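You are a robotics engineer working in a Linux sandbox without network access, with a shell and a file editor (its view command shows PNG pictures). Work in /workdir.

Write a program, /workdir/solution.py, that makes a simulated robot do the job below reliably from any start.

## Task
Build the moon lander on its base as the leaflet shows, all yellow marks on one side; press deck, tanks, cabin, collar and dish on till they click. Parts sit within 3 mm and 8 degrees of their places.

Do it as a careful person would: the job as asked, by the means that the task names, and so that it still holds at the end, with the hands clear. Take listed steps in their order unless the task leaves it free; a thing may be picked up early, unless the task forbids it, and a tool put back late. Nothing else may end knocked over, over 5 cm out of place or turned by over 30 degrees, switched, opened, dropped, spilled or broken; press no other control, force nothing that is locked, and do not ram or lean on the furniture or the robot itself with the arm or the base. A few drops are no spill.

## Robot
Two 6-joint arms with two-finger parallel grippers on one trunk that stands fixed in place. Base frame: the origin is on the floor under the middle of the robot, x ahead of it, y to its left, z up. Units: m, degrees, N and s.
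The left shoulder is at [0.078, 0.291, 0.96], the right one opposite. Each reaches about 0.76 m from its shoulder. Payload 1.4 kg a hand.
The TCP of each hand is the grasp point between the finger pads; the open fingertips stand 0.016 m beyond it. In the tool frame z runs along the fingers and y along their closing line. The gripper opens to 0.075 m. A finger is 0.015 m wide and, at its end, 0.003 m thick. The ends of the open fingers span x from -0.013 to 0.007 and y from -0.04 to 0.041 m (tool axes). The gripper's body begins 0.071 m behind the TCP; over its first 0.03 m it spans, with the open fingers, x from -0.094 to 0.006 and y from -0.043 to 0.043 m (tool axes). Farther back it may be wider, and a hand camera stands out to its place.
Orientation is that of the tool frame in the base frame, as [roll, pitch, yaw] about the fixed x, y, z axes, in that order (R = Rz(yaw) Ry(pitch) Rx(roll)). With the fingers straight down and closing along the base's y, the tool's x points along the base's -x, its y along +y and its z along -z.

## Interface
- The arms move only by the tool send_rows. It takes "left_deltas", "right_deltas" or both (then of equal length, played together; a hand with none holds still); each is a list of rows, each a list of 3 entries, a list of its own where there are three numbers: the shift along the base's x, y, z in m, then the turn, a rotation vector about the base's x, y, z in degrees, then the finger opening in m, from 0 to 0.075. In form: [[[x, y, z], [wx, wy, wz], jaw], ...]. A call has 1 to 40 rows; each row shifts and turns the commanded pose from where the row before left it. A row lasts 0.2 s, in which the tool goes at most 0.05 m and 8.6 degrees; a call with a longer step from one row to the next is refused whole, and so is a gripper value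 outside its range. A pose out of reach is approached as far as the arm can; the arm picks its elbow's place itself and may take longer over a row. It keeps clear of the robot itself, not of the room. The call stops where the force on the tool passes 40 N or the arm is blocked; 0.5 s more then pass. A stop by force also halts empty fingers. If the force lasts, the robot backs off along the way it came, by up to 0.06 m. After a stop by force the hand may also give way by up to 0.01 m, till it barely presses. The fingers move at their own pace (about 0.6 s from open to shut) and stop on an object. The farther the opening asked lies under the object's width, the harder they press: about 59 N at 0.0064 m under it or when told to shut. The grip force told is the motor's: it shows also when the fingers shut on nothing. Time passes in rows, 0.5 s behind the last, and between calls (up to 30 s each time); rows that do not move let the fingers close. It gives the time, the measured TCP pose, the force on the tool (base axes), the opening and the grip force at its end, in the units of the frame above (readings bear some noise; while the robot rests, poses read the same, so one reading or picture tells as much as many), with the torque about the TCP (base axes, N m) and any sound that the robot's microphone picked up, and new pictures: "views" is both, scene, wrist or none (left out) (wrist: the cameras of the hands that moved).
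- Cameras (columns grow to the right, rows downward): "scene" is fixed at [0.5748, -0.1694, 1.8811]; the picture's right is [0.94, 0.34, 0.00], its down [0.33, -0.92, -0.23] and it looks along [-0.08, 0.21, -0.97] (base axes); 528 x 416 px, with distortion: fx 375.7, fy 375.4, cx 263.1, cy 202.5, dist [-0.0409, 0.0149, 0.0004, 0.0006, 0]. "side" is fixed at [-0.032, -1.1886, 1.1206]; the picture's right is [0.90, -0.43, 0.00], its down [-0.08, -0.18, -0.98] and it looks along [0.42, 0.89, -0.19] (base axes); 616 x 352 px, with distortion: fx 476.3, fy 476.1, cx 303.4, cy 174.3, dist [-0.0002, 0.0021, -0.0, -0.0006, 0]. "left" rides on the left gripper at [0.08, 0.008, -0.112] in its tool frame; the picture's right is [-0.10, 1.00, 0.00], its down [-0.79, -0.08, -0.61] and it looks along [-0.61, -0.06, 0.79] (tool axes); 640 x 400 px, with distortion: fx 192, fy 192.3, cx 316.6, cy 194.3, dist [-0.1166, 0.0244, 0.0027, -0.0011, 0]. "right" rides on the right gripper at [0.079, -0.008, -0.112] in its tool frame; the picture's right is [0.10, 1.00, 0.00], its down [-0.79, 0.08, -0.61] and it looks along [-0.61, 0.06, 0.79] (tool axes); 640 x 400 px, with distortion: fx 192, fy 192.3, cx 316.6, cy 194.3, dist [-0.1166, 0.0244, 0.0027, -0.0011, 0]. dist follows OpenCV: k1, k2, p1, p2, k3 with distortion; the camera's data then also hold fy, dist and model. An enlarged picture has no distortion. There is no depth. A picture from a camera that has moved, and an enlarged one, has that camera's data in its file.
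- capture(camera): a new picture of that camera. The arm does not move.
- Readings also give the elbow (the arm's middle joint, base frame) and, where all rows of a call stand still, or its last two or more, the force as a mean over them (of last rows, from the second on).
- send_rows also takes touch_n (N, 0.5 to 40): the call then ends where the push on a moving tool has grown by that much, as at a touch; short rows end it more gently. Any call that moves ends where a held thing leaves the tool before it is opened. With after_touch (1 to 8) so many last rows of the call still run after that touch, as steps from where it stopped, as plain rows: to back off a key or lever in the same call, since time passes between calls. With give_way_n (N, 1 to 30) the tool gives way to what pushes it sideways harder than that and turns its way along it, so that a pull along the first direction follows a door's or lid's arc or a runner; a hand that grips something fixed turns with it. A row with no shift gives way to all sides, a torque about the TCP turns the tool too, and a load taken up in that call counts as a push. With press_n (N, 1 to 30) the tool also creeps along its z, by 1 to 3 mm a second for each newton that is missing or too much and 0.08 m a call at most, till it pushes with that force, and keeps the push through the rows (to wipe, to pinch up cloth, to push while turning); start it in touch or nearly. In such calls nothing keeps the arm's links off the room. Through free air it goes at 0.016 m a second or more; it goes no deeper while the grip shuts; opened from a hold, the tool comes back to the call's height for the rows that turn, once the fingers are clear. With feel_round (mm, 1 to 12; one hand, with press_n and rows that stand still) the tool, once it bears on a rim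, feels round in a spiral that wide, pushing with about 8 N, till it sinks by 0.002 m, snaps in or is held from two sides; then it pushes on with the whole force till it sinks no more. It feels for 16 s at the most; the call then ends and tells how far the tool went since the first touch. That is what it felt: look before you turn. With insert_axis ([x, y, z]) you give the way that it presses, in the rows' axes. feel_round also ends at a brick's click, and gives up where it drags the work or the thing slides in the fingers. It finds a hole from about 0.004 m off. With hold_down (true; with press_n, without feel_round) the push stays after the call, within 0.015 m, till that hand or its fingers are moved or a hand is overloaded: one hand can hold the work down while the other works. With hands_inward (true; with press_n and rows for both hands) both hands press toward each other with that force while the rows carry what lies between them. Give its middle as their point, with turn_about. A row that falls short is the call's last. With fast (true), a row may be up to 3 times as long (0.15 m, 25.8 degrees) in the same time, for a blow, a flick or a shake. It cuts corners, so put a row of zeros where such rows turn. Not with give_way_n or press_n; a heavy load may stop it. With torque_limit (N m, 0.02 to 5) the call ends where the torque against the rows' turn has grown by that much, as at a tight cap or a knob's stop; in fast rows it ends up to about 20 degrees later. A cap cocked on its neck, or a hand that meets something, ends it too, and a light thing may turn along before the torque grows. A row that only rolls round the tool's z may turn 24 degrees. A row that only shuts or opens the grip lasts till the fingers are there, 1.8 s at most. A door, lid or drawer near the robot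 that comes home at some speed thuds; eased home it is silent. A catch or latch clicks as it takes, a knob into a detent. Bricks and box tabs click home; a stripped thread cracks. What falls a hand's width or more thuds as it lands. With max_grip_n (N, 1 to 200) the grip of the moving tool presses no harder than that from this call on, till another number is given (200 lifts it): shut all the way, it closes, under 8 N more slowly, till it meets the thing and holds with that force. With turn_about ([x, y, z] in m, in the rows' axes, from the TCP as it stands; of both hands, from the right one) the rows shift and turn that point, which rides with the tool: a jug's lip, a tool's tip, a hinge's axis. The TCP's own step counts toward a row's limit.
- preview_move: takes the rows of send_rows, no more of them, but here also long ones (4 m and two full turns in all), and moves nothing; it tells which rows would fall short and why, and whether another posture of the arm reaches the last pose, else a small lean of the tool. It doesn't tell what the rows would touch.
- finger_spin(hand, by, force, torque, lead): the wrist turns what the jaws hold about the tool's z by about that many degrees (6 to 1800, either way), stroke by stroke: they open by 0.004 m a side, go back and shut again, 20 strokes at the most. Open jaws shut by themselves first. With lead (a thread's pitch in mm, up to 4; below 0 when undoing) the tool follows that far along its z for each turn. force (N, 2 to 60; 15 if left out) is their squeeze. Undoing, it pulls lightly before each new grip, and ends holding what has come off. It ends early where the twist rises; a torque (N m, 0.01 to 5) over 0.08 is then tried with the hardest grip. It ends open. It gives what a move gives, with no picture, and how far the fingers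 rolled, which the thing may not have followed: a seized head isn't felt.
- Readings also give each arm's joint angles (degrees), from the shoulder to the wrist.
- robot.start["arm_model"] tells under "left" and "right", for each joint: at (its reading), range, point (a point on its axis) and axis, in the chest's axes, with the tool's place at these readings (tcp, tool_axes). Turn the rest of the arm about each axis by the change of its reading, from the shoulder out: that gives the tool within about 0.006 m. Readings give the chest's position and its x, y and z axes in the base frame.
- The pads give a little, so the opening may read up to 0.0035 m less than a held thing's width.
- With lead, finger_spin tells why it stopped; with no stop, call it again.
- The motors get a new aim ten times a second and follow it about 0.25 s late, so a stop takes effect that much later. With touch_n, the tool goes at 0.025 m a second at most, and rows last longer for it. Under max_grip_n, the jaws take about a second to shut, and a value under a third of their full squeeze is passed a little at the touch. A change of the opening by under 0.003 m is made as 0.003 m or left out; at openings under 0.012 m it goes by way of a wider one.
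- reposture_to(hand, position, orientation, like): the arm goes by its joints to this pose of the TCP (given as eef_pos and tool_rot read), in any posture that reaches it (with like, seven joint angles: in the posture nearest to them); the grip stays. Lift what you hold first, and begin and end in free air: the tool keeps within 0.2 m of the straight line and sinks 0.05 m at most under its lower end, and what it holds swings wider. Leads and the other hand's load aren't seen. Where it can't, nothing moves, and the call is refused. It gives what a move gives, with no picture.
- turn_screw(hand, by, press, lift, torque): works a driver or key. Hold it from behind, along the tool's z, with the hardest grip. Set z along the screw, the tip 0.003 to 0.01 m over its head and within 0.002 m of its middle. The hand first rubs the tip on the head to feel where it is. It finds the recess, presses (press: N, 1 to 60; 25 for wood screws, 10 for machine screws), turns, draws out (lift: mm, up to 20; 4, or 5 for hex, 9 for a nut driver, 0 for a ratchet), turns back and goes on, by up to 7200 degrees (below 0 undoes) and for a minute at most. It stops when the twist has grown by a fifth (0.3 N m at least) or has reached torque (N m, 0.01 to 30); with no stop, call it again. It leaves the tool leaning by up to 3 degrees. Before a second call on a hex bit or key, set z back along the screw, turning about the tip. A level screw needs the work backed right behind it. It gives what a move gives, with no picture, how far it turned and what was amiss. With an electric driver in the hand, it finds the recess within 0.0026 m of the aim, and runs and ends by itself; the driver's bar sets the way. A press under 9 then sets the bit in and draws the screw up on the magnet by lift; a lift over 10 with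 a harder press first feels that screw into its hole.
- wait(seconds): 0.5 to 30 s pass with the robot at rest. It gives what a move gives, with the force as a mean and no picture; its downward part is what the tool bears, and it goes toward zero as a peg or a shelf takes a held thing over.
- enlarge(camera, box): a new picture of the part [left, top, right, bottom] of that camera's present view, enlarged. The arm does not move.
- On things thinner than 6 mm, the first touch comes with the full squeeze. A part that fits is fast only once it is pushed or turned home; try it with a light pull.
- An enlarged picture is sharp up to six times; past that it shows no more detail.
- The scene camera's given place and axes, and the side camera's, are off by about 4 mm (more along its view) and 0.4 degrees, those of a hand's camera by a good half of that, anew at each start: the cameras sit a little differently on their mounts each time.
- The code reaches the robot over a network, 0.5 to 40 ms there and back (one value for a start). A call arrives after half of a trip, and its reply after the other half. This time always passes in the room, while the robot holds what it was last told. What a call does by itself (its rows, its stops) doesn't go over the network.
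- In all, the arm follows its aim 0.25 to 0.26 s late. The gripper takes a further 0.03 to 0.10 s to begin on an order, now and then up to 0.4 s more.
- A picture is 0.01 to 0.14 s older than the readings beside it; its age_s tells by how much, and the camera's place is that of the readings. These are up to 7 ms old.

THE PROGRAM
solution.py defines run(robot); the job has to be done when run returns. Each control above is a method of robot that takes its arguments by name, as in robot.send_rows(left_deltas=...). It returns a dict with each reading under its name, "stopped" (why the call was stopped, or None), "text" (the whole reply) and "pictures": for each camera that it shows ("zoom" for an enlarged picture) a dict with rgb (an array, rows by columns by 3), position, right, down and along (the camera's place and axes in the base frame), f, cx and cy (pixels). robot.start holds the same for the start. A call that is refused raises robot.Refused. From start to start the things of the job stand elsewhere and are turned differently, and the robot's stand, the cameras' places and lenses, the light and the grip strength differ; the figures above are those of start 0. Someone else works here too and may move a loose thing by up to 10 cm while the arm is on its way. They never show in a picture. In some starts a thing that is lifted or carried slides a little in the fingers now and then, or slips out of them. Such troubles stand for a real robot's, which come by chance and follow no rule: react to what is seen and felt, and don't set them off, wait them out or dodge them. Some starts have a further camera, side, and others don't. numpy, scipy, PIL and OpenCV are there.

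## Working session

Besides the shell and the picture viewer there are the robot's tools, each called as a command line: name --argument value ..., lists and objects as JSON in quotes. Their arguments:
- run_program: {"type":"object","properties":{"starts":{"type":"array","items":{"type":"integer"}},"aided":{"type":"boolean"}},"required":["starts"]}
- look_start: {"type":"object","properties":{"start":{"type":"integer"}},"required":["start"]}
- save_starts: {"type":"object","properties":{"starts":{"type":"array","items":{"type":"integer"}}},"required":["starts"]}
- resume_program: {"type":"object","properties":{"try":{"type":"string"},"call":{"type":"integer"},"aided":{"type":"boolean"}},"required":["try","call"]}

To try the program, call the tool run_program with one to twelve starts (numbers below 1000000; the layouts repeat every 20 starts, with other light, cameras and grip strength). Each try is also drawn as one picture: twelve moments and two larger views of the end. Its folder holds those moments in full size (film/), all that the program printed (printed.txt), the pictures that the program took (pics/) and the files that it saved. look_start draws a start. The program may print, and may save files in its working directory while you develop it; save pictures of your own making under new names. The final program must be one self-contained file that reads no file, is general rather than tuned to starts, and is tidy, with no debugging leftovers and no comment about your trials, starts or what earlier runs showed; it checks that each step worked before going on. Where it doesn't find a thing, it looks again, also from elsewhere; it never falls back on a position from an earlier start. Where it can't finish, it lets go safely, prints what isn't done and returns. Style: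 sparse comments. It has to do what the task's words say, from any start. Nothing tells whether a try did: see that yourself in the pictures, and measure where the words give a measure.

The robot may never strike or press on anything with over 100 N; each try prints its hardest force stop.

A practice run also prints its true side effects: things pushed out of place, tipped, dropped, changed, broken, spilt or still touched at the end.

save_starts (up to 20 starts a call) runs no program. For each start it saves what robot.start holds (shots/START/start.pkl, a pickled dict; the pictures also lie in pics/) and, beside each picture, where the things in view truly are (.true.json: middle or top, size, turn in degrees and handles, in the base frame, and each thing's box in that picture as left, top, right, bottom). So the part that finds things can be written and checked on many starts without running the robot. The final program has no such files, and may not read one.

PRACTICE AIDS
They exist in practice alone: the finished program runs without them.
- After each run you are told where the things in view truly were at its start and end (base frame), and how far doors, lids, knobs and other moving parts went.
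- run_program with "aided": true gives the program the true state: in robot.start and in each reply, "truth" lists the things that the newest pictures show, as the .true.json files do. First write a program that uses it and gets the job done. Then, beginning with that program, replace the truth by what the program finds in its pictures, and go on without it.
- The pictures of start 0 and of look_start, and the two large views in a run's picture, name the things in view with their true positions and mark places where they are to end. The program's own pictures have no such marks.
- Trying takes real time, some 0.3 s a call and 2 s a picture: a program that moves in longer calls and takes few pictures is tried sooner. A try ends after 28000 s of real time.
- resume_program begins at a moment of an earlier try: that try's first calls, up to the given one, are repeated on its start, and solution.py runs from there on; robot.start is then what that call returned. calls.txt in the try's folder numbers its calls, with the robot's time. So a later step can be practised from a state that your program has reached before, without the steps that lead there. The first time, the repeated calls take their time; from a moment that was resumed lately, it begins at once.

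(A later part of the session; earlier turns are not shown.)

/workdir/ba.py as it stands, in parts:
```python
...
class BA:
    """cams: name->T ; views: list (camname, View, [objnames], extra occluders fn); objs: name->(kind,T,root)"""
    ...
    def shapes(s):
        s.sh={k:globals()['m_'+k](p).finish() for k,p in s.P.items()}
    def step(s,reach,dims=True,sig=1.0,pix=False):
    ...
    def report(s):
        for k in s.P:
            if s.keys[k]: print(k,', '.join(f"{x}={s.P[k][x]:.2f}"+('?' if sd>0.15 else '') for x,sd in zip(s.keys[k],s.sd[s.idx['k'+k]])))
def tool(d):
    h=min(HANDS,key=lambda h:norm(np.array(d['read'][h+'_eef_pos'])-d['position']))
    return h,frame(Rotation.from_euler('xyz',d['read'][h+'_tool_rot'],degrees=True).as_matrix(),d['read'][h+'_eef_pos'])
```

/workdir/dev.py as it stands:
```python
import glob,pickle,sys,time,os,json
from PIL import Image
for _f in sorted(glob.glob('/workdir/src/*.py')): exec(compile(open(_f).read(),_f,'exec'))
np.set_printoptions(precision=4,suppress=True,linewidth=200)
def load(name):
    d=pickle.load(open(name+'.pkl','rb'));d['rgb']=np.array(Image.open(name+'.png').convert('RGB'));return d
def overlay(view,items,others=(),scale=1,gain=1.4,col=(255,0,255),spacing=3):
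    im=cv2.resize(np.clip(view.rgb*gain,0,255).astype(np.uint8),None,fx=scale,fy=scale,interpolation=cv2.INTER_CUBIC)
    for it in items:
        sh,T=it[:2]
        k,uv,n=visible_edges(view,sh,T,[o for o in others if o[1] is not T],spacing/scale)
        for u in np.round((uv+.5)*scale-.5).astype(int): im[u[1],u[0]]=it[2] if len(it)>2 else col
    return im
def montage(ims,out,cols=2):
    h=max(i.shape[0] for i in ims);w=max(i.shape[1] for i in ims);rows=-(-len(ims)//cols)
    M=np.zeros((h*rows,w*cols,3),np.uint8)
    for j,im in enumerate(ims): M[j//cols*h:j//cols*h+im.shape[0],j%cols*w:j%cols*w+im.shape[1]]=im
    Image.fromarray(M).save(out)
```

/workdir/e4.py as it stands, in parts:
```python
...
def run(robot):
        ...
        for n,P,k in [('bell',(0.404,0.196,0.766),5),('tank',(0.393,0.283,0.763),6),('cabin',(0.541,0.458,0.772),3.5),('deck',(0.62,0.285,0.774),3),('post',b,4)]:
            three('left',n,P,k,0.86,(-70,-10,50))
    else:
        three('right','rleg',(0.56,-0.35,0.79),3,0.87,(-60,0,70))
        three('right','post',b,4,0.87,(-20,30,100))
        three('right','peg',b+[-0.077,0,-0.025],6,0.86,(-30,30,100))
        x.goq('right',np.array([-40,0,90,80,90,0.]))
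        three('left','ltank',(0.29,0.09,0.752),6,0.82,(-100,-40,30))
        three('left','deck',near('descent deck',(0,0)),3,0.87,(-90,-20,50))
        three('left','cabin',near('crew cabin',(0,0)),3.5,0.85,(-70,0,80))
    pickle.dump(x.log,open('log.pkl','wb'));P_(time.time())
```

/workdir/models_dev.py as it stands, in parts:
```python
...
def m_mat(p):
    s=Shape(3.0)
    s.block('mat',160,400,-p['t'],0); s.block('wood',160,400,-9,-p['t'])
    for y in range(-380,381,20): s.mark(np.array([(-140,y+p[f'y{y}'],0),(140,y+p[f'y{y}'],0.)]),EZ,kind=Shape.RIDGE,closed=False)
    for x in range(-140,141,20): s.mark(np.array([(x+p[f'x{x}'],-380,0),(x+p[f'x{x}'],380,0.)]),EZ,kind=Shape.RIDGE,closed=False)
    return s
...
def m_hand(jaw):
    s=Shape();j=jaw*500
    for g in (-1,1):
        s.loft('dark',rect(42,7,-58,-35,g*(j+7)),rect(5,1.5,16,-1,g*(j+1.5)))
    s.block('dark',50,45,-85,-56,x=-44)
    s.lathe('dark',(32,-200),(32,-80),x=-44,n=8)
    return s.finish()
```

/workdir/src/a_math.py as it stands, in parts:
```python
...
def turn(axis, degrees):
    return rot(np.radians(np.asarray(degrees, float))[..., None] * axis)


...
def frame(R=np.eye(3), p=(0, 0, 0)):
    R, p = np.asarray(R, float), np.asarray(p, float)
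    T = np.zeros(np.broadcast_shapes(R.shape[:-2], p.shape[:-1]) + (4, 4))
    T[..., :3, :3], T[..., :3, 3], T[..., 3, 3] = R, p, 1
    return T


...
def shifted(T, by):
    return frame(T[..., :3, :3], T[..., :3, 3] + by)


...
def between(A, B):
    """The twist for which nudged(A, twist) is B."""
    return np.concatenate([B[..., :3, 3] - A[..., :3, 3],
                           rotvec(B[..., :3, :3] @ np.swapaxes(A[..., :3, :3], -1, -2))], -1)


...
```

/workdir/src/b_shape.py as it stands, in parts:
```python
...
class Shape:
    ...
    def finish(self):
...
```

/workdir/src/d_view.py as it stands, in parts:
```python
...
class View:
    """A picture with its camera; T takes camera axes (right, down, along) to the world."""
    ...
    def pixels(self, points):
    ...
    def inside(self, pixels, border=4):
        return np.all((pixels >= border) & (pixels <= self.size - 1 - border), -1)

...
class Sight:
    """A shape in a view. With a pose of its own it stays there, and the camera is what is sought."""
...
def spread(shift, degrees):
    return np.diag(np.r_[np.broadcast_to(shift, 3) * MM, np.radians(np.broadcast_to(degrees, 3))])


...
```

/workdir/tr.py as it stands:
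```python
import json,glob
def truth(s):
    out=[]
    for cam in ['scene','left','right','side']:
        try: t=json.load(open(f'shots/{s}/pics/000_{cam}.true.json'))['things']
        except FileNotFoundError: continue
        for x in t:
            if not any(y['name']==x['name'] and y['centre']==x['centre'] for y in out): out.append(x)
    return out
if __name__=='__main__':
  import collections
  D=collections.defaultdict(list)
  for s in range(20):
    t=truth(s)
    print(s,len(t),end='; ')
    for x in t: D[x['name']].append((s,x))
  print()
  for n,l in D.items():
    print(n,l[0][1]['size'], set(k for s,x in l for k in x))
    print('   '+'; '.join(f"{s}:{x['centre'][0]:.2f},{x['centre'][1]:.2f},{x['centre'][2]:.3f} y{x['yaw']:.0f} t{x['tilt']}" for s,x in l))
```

View /workdir/v/a.png

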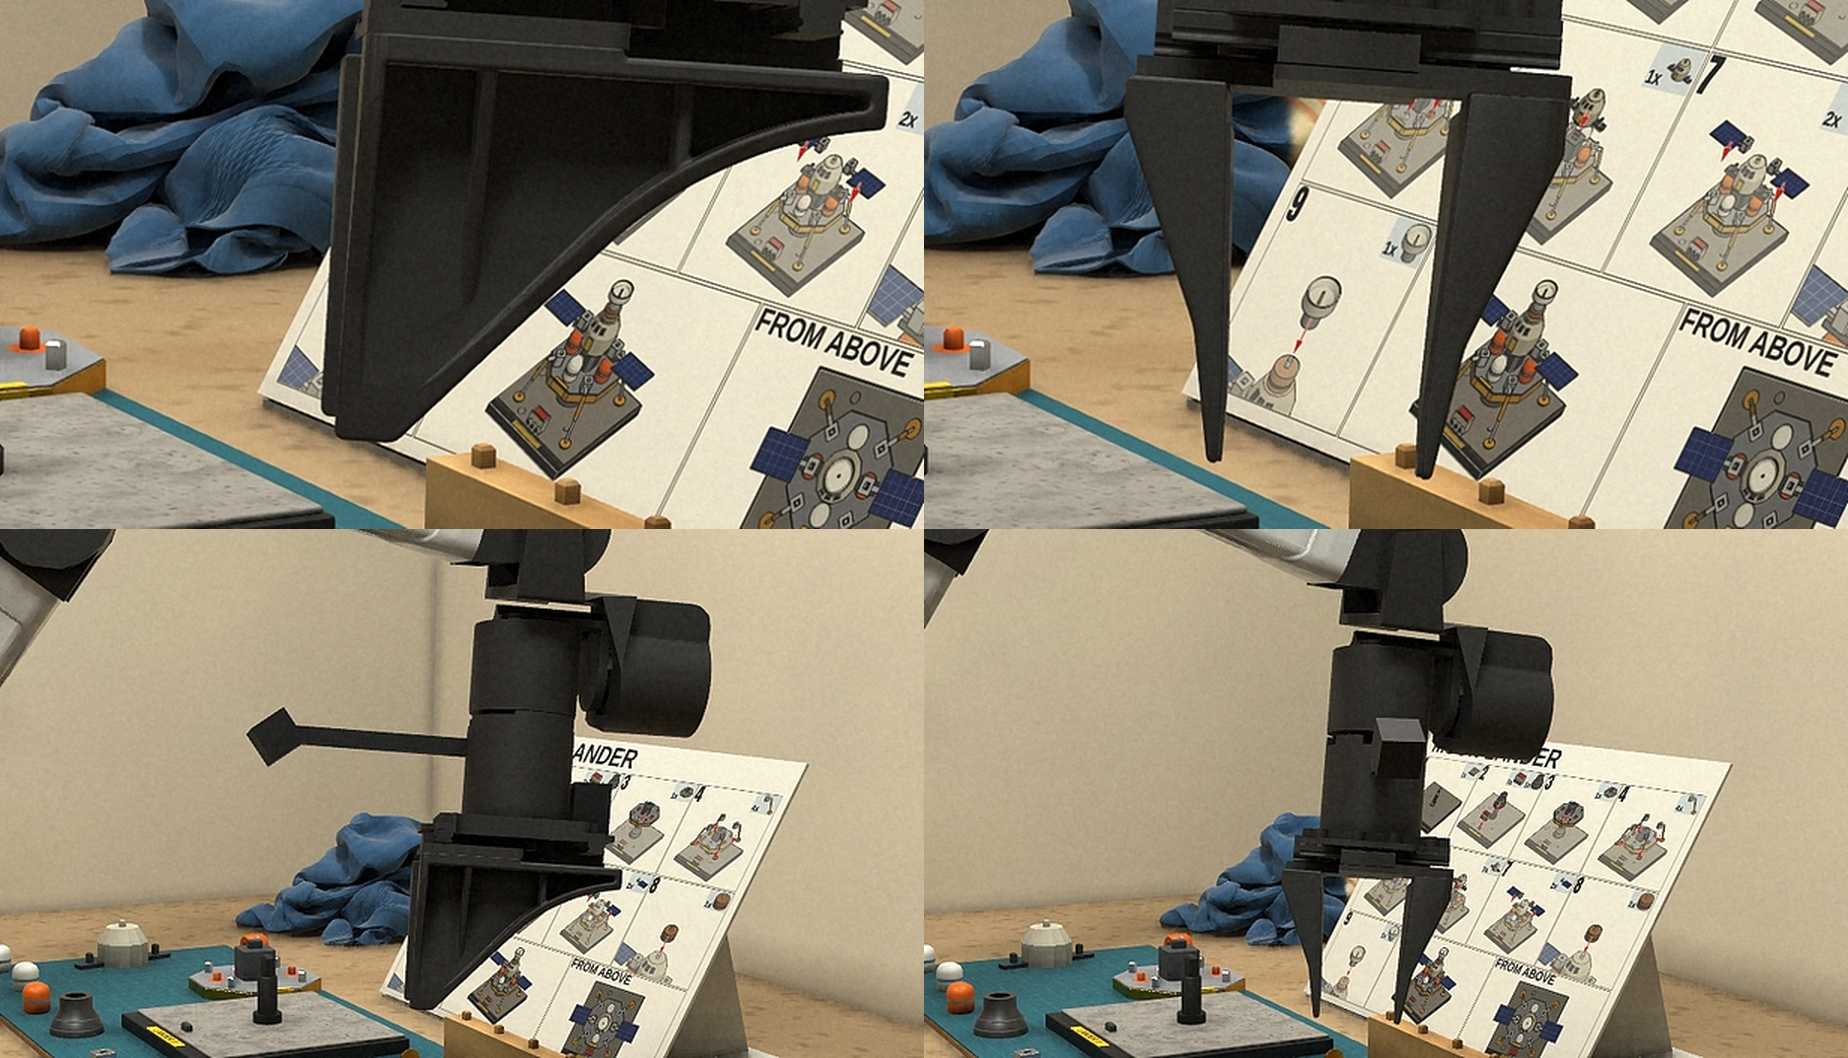

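```bash
cd /workdir
python3 - <<'E'
s=open('/workdir/models_dev.py').read()
import re
new=dict(
base="a=97, b=94.7, h=12.5, x=-6.35, ga=89.6, gb=91.9, gh=15.3, gx=-0.7, fr=13, fh=23.7, r=9, z1=56.4, r2=7.9, z2=57.9, ka=4, kb=6.5, z3=71.5, ka2=3, kb2=5.5, z4=73.5, ra=3.5, rb=6.8, rx=-77, rz=20, ra2=2.6, rb2=5.9, rz2=21.6, la=5.1, lb=35.1, lx=-97.1",
bell="r0=25, r1=24.4, z1=4, r2=23.4, r3=22, z3=11, r4=20.8, r5=15, z5=24, r6=15, h=34, ri=9.5",
tank="r0=10.7, r1=12.45, r=13, z2=4.5, z3=19, r4=12.3, r5=10.4, r6=7, r7=2.8, b0=10.9, b1=13.8, ri=4.4",
collar="r=14, h=13.1, pr=3, z1=19.6, pr2=2.05, z2=21, b0=3.8, b1=5.8",
dish="r0=9.9, z0=11, r1=17.8, z1=16, r=19, h=25, ri=17.5",
leg="a=7.9, b=7.9, h=14, cut=1.3, ri=3.6, kx=19, kz=4, fx=38, fz=-50, r0=2.25, az=6.8, m=52, r1=2.9, r2=1.7, fr0=8, z0=-54, fr=10, z1=-51.5, z2=-50.5",
wing="a=8, b=8.9, h=14, cut=1.3, ri=3.5, x0=18, x1=80, lb=2.9, lz0=0.1, lz=2.8, w=22, z0=0.1, z1=2",
deck="r=62, h0=10.5, r1=61, h=12, a=17, b=17, ch=42, cut=3, ka=4, kb=7, z3=49.3, ka2=2.8, kb2=5.8, z4=51, tx=40, pr=4, pz=18.3, pr2=2.8, pz2=20, rr=9, sr=3, sx=52, sz=20.2, sr2=2.1, sz2=22, la=3.2, lb=16, lx=-58.4",
cabin="r=27, z1=24, r2=17, h=40, pr=4, pz=45.3, pr2=2.8, pz2=47, ab=7, aa=56, az0=0.1, az=4.8, sr=3, sx=41, sz=14, sr2=2.1, sz2=15.8, wb=4, w0=27.6, w1=35.4, hb=5, h0=4.2, h1=19")
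for k,v in new.items(): s=re.sub(rf"P_{k}=dict\(.*\)",f"P_{k}=dict({v})",s)
s=s.replace("p[f'y{y}']","(-.15,.16,-.31,0,.31)[y//20%5]").replace("p[f'x{x}']","0")
s=re.sub(r"P_mat=dict\(.*\)","P_mat=dict(t=2)",s)
open('/workdir/models_dev.py','w').write(s)
E
cat > c2.py <<'E'
from ba import *
import ba
from tr import truth
hand=m_hand(.075)
P={k:dict(globals()['P_'+k]) for k in 'mat base rack bell tank collar dish rover leg wing deck cabin'.split()}
sh={k:getattr(ba,'m_'+k)(P[k]).finish() for k in P}
flat=spread(3,3)[:,[0,1,5]];rnd=spread(3,3)[:,[0,1]];full=spread(3,3)
objs={};cams={};views=[];croot={};meta={}
KIND={'engine bell':'bell','landing leg':'leg','solar wing':'wing','moon rover':'rover','descent deck':'deck','orange lander tank':'tank','white lander tank':'tank','crew cabin':'cabin','docking collar':'collar','dish antenna':'dish'}
for s,c,off in ((0,(0.52,0.10),0),(19,(0.47,-0.075),10)):
    R=f'runs/006_start{s}/';off=np.array([0,off,0]);mine=[]
    def V(n):
        d=load(R+n);d['position']=d['position']+off
        for h in HANDS: d['read'][h+'_eef_pos']=d['read'][h+'_eef_pos']+off
        return d,View(d)
    Tm=frame(p=np.array([*c,.749])+off);vs=[V(f'sc{i}')[1] for i in range(10)]
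    Tm=fit([Sight(v,sh['mat']) for v in vs],Tm,spread(10,.5)[:,[0,1,5]]).T;print(Tm[:3,3])
    W={f'mat{s}':('mat',Tm,np.zeros((6,0))),f'base{s}':('base',Tm@frame(p=[.03,0,0]),flat),f'rack{s}':('rack',Tm@frame(p=[.115,-.27,0]),flat)}
    objs.update(W);O=[(sh[k],T,-2e-5) for k,T,_ in W.values()]
    cams[f'sc{s}']=fit([Sight(v,sh[k],[],T) for v in vs for k,T,_ in W.values()],vs[0].given,spread(4,.4)).T;croot[f'sc{s}']=full
    mine+=[(f'sc{s}',v,list(W),lambda v:[]) for v in vs]
    if s==0:
        vs=[View(load(f'runs/004_start0/sd{i}')) for i in range(9,16)]
        cams['sd']=fit([Sight(v,sh[k],[],T) for v in vs for k,T,_ in W.values()],vs[0].given,spread(4,.4)).T;croot['sd']=full
        mine+=[('sd',v,list(W),lambda v:[]) for v in vs]
    for f in sorted(glob.glob(R+'*_w.png')):
        n=os.path.basename(f)[:-6];d,v=V(n+'_w');z=V(n)[1];h,Tt=tool(d);M=inv(v.given)@Tt
        S=[Sight(v,sh[k],[o for o in O if o[0] is not sh[k]]+[(hand,Tt,.008)],T) for k,T,_ in W.values()]
        X=fit(S,v.given,spread(8,3)).T;n=f'{n}_{s}';cams[n]=X;croot[n]=full;meta[n]=(s,h,d['read'],v.given,off,d['cmd'][h])
        mine+=[(n,u,list(W),lambda v,M=M:[(hand,v.T@M,0.003)]) for u in (v,z)]
    for c_,v,_,_ in mine: v.T=cams[c_]
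    corr=None
    for j,t in enumerate(truth(s)):
        k=KIND[t['name']]
        if t['tilt']>5 and k!='leg' and not(s==19 and k=='tank'): continue
        Rm=turn(EZ,t['yaw']+(90 if k in('deck','cabin') else 0))@turn(EX,t['tilt'])
        T=frame(Rm,np.array(t['centre'])+off-Rm@sh[k].centre)
        if t['tilt']==0: T[2,3]=.803 if k=='leg' else .749 if t['foot_top_z'][0]>.745 else .74
        if corr is not None: T=shifted(T,corr)
        vs=[v for c_,v,_,_ in mine if not v.dist.any() and v.inside(v.pixels(T[:3,3]),20)]
        if not vs: continue
        root=full if t['tilt'] or k=='leg' else rnd if k in('bell','tank','collar','dish') else flat
        f=fit([Sight(v,sh[k]) for v in vs],T,root*(2 if corr is None else 1) if not(k=='tank' and t['tilt']) else spread(3,25))
        if corr is None: corr=f.T[:3,3]-T[:3,3]
        o=f'{k}{s}_{j}';print(o,len(vs),round(f.score,2),np.round(between(T,f.T)[:3]*1e3,1),end='; ')
        if f.score<.35: continue
        objs[o]=(k,f.T,root)
        for c_,v,names,_ in mine:
            if v in vs: names.append(o)
    views+=mine
B=BA(cams,croot,views,objs,P)
import io,contextlib
for r in (5,4,4,3,3,2.5,2,2,2):
    with contextlib.redirect_stdout(io.StringIO()) as o: B.step(r)
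print(o.getvalue());B.report()
pickle.dump((B.cams,B.objs,B.P,meta),open('ba1.pkl','wb'))
B.shapes()
O=[(B.sh[k],T,-2e-5) for k,T,_ in B.objs.values()]
pick=lambda n:[v for c,v,_,_ in views if c==n][1]
for out,l in (('a',['leg1_0','rleg1_19','dish1_0','wing1_0','bell1_0','ltank1_19','cabin1_19','deck1_19','post1_19']),):
    montage([overlay(pick(n),[o[:2] for o in O if o[0] is not B.sh['mat']],O,spacing=2,gain=1.8,col=(255,255,0)) for n in l],f'v/{out}.png',3)
for s in (0,19):
  for o in ('base','rack'): print(o,(inv(B.objs[f'mat{s}'][1])@B.objs[f'{o}{s}'][1])[:2,[0,3]].ravel())
E
time python3 c2.py
```

```text
[0.5212 0.107  0.749 ]
bell0_0 8 0.47 [1.6 7.6 0. ]; leg0_1 7 0.63 [-1.3  0.2  0.1]; leg0_2 7 0.65 [-1.1 -0.9  0.2]; leg0_3 2 0.7 [-1.9 -0.3 -0.2]; leg0_4 7 0.58 [-1.6 -0.7  0.2]; wing0_5 8 0.75 [-0.4 -0.1  0. ]; wing0_6 3 0.84 [-0.6 -0.   0. ]; rover0_7 8 0.57 [-1.8 -0.5  0. ]; deck0_8 7 0.6 [ 0.7 -0.8  0. ]; tank0_10 7 0.55 [0.4 0.2 0. ]; tank0_11 3 0.8 [1.4 0.2 0. ]; tank0_12 4 0.78 [0.9 0.1 0. ]; cabin0_13 10 0.62 [ 1.6 -0.3  0. ]; collar0_14 5 0.54 [-1.7 -0.1  0. ]; dish0_15 10 0.59 [-1.2 -0.3  0. ]; [0.4726 9.8997 0.749 ]
bell19_0 4 0.46 [3.1 0.3 0. ]; leg19_1 4 0.68 [-0.9 -0.8  0.1]; leg19_2 5 0.72 [-1.1 -0.8 -0.1]; leg19_3 4 0.67 [-1.3 -0.8 -0. ]; leg19_4 1 0.55 [-1.2 -0.5  0.1]; wing19_5 1 0.86 [-0.9 -0.1  0. ]; wing19_6 3 0.87 [-1.3 -0.8  0. ]; rover19_7 1 0.81 [-1.3 -0.3  0. ]; deck19_8 7 0.52 [ 0.7 -0.5  0. ]; tank19_9 5 0.49 [ 0.9 -0.8  0. ]; tank19_10 4 0.5 [ 3.1  0.8 -2.1]; tank19_11 2 0.77 [0.9 0.2 0. ]; tank19_12 1 0.81 [ 0.6 -0.1  0. ]; cabin19_13 4 0.38 [1.3 0.4 0. ]; collar19_14 1 0.79 [-1.5 -0.2  0. ]; dish19_15 3 0.75 [-1.5 -0.4  0. ]; 2 mat:0.23 leg:0.39 rover:0.35 collar:0.37 dish:0.36 rack:0.27 base:0.47 wing:0.28 bell:0.43 tank:0.39 cabin:0.32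 deck:0.38 [0. 0. 0. 0.]

mat t=1.97
base a=97.36, b=94.81, h=12.48, x=-6.40, ga=89.47, gb=91.79, gh=15.33, gx=-0.68, fr=12.93, fh=23.62, r=8.93, z1=55.92?, r2=8.05, z2=57.78, ka=3.97, kb=5.99, z3=71.64?, ka2=4.02, kb2=6.02, z4=73.75, ra=3.02, rb=6.01, rx=-77.04, rz=21.29, ra2=3.09, rb2=6.06, rz2=21.43, la=5.08, lb=35.26, lx=-97.13
rack a=9.89, b=89.89, h=53.77, r=2.79, z1=59.76, r2=2.38?, z2=60.11?, d=48.03
bell r0=25.09, r1=24.68, z1=5.31, r2=23.51, r3=21.15, z3=13.12, r4=21.10, r5=13.47, z5=23.91, r6=15.14, h=33.71, ri=9.45
tank r0=10.94, r1=12.75, r=13.08, z2=3.33, z3=20.56, r4=12.57, r5=10.74, r6=7.77, r7=2.96?, b0=10.81, b1=13.92, ri=4.26?
collar r=14.14, h=13.15, pr=3.01, z1=19.88, pr2=2.04, z2=21.24, b0=3.86, b1=5.82
dish r0=10.01, z0=11.94, r1=18.49, z1=15.58, r=19.12, h=25.11, ri=17.50
rover a=17.01, b=8.03, h=17.52, wx=11.01, wr=4.51, wz=4.66, wy=11.05, la=14.11, lb=6.60, lz=18.35
leg a=7.89, b=7.81, h=13.75, cut=1.37, ri=3.52, kx=19.15, kz=4.75, fx=38.05, fz=-50.02, r0=2.20, az=6.49, m=52.48, r1=2.96, r2=2.03, fr0=7.95, z0=-53.96, fr=10.03, z1=-51.12, z2=-51.17
wing a=7.91, b=8.89, h=13.74, cut=1.46, ri=3.37, x0=18.12, x1=80.09, lb=2.86, lz0=-0.11, lz=2.69, w=21.95, z0=-0.02, z1=1.97
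deck r=61.78, h0=10.21, r1=61.48, h=12.12, a=16.89, b=16.95, ch=41.75, cut=3.04, ka=3.96, kb=6.99, z3=49.39, ka2=2.81, kb2=5.73, z4=50.95, tx=40.02, pr=3.98, pz=18.71, pr2=2.77, pz2=19.92, rr=8.91, sr=3.03, sx=52.04, sz=20.17?, sr2=3.15, sz2=21.72, la=2.90, lb=15.92, lx=-58.03
cabin r=27.11, z1=23.94, r2=17.07, h=40.02, pr=4.11, pz=45.31, pr2=2.80, pz2=46.85, ab=6.91, aa=55.97, az0=-0.29, az=4.76, sr=2.98, sx=41.05, sz=14.72, sr2=2.12, sz2=16.05, wb=3.99, w0=27.66, w1=35.33, hb=5.98, h0=2.20?, h1=20.32
base [ 1.      0.0303 -0.0004  0.0005]
rack [ 1.      0.1153 -0.0002 -0.2697]
base [ 1.      0.0302 -0.      0.0002]
rack [ 1.      0.1153  0.0001 -0.2698]
real	0m45.528s
user	1m8.106s
sys	0m2.116s
```

View /workdir/v/a.png

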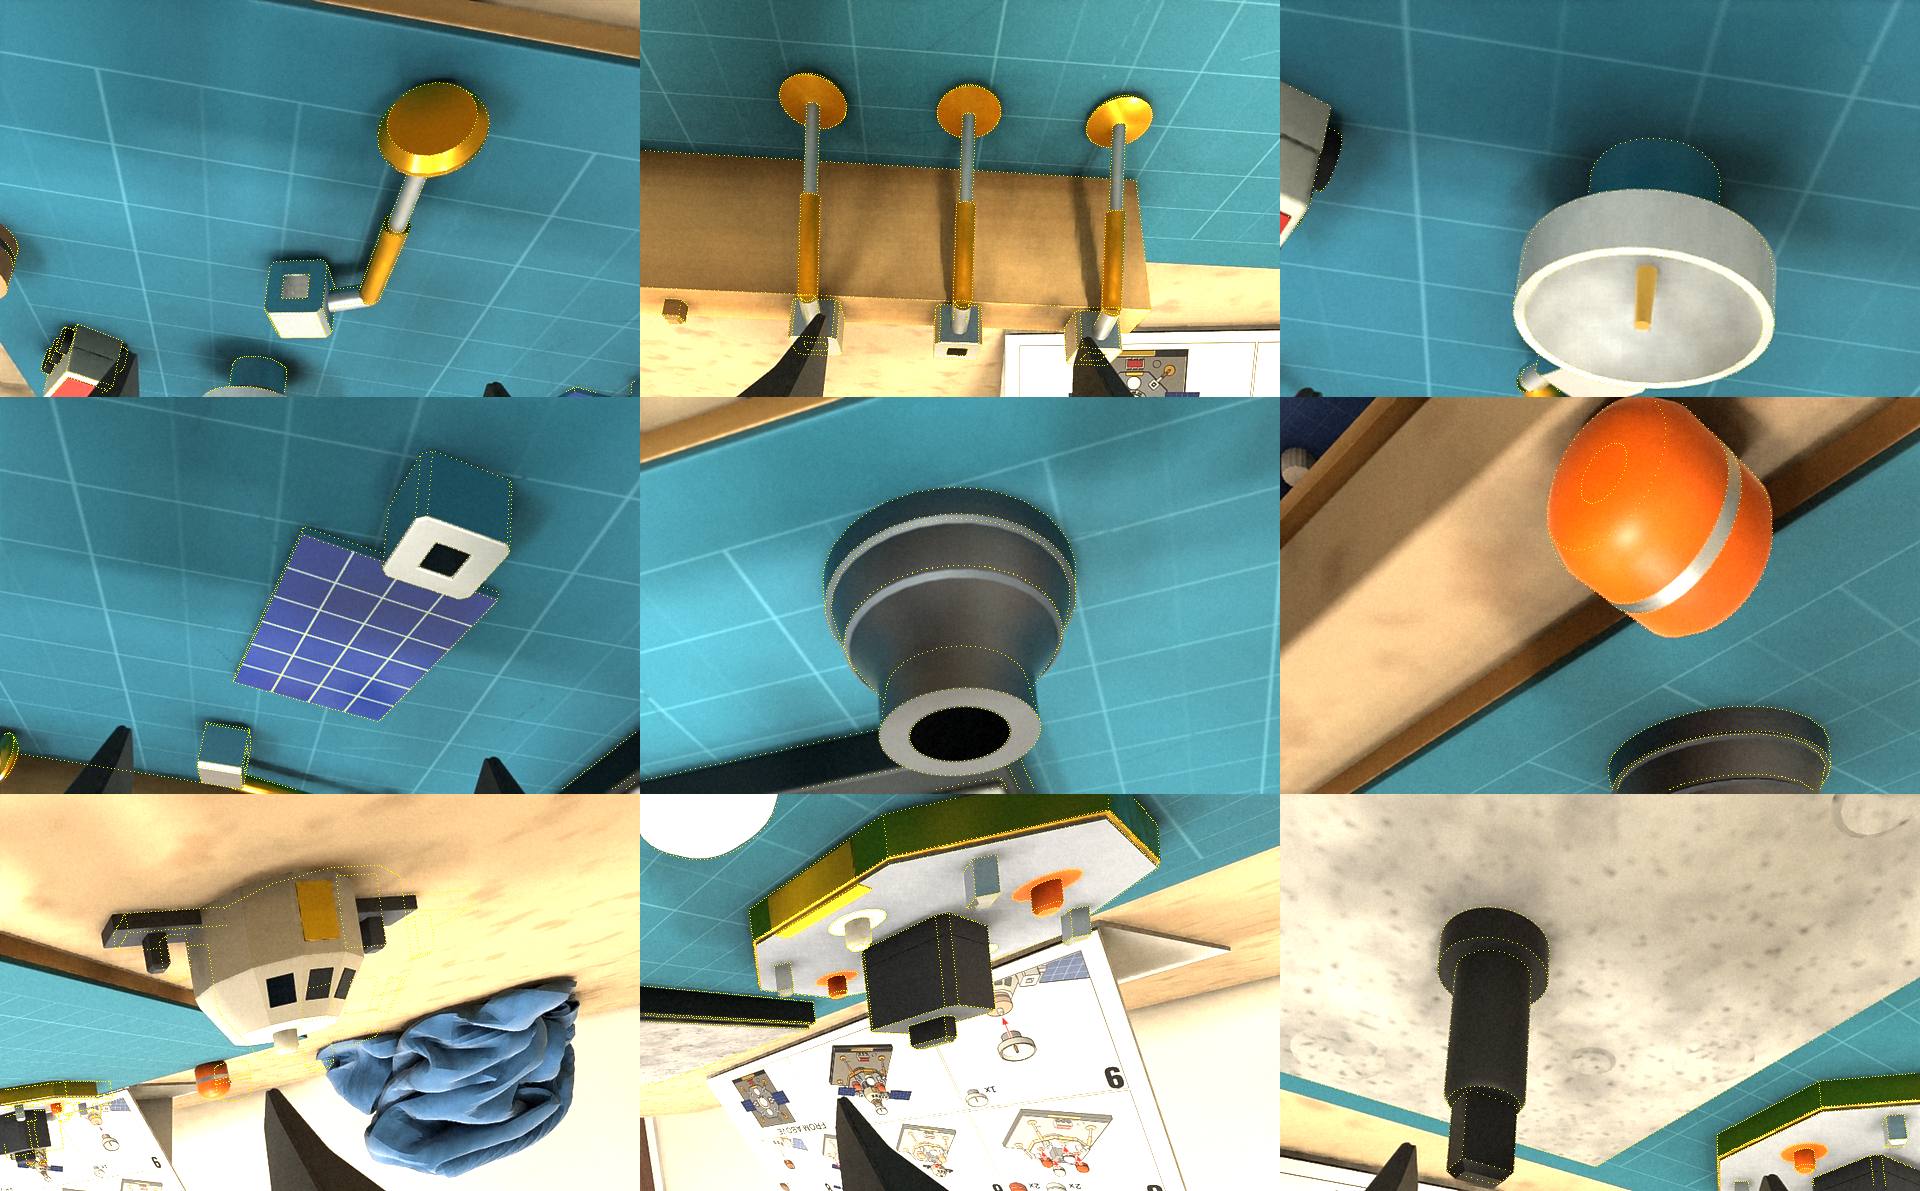

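```bash
cd /workdir; ls -la; ls src runs
```

```text
total 344
drwxr-xr-x  9 agent agent   4096 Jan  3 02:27 .
drwxr-xr-x 22 root  root    4096 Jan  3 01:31 ..
drwxr-xr-x  2 agent agent   4096 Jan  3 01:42 __pycache__
-rw-r--r--  1 agent agent   3321 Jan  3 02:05 ba.py
-rw-r--r--  1 agent agent  13436 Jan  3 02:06 ba0.pkl
-rw-r--r--  1 agent agent 201658 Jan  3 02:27 ba1.pkl
-rw-r--r--  1 agent agent   1340 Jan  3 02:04 c1.py
-rw-r--r--  1 agent agent   4000 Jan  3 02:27 c2.py
-rw-r--r--  1 agent agent   1046 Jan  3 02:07 c3.py
-rw-r--r--  1 agent agent   6158 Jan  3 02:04 cams0.pkl
-rw-r--r--  1 agent agent   1071 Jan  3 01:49 dev.py
-rw-r--r--  1 agent agent   1710 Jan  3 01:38 e1.py
-rw-r--r--  1 agent agent   2548 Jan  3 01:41 e2.py
-rw-r--r--  1 agent agent   1631 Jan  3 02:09 e3.py
-rw-r--r--  1 agent agent   2953 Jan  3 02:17 e4.py
-rw-r--r--  1 agent agent    997 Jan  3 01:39 k0.py
-rw-r--r--  1 agent agent    748 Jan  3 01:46 k1.py
-rw-r--r--  1 agent agent   1243 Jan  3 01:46 k2.py
-rw-r--r--  1 agent agent   2437 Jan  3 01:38 lib0.py
-rw-r--r--  1 agent agent   4523 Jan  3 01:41 lib1.py
-rw-r--r--  1 agent agent   7029 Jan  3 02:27 models_dev.py
drwxr-xr-x  2 agent agent   4096 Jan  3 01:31 pics
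drwxr-xr-x  8 agent agent   4096 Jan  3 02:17 runs
drwxr-xr-x 22 agent agent   4096 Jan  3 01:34 shots
-rw-r--r--  1 agent agent   2953 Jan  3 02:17 solution.py
drwxr-xr-x  2 agent agent   4096 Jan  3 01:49 src
drwxr-xr-x  3 agent agent   4096 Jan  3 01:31 start0
-rw-r--r--  1 agent agent    774 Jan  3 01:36 tr.py
drwxr-xr-x  2 agent agent   4096 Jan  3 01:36 v
-rw-r--r--  1 agent agent    544 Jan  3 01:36 vw.py
runs:
002_start0
003_start0
004_start0
005_start0
006_start0
006_start19

src:
a_math.py
b_shape.py
d_view.py
```

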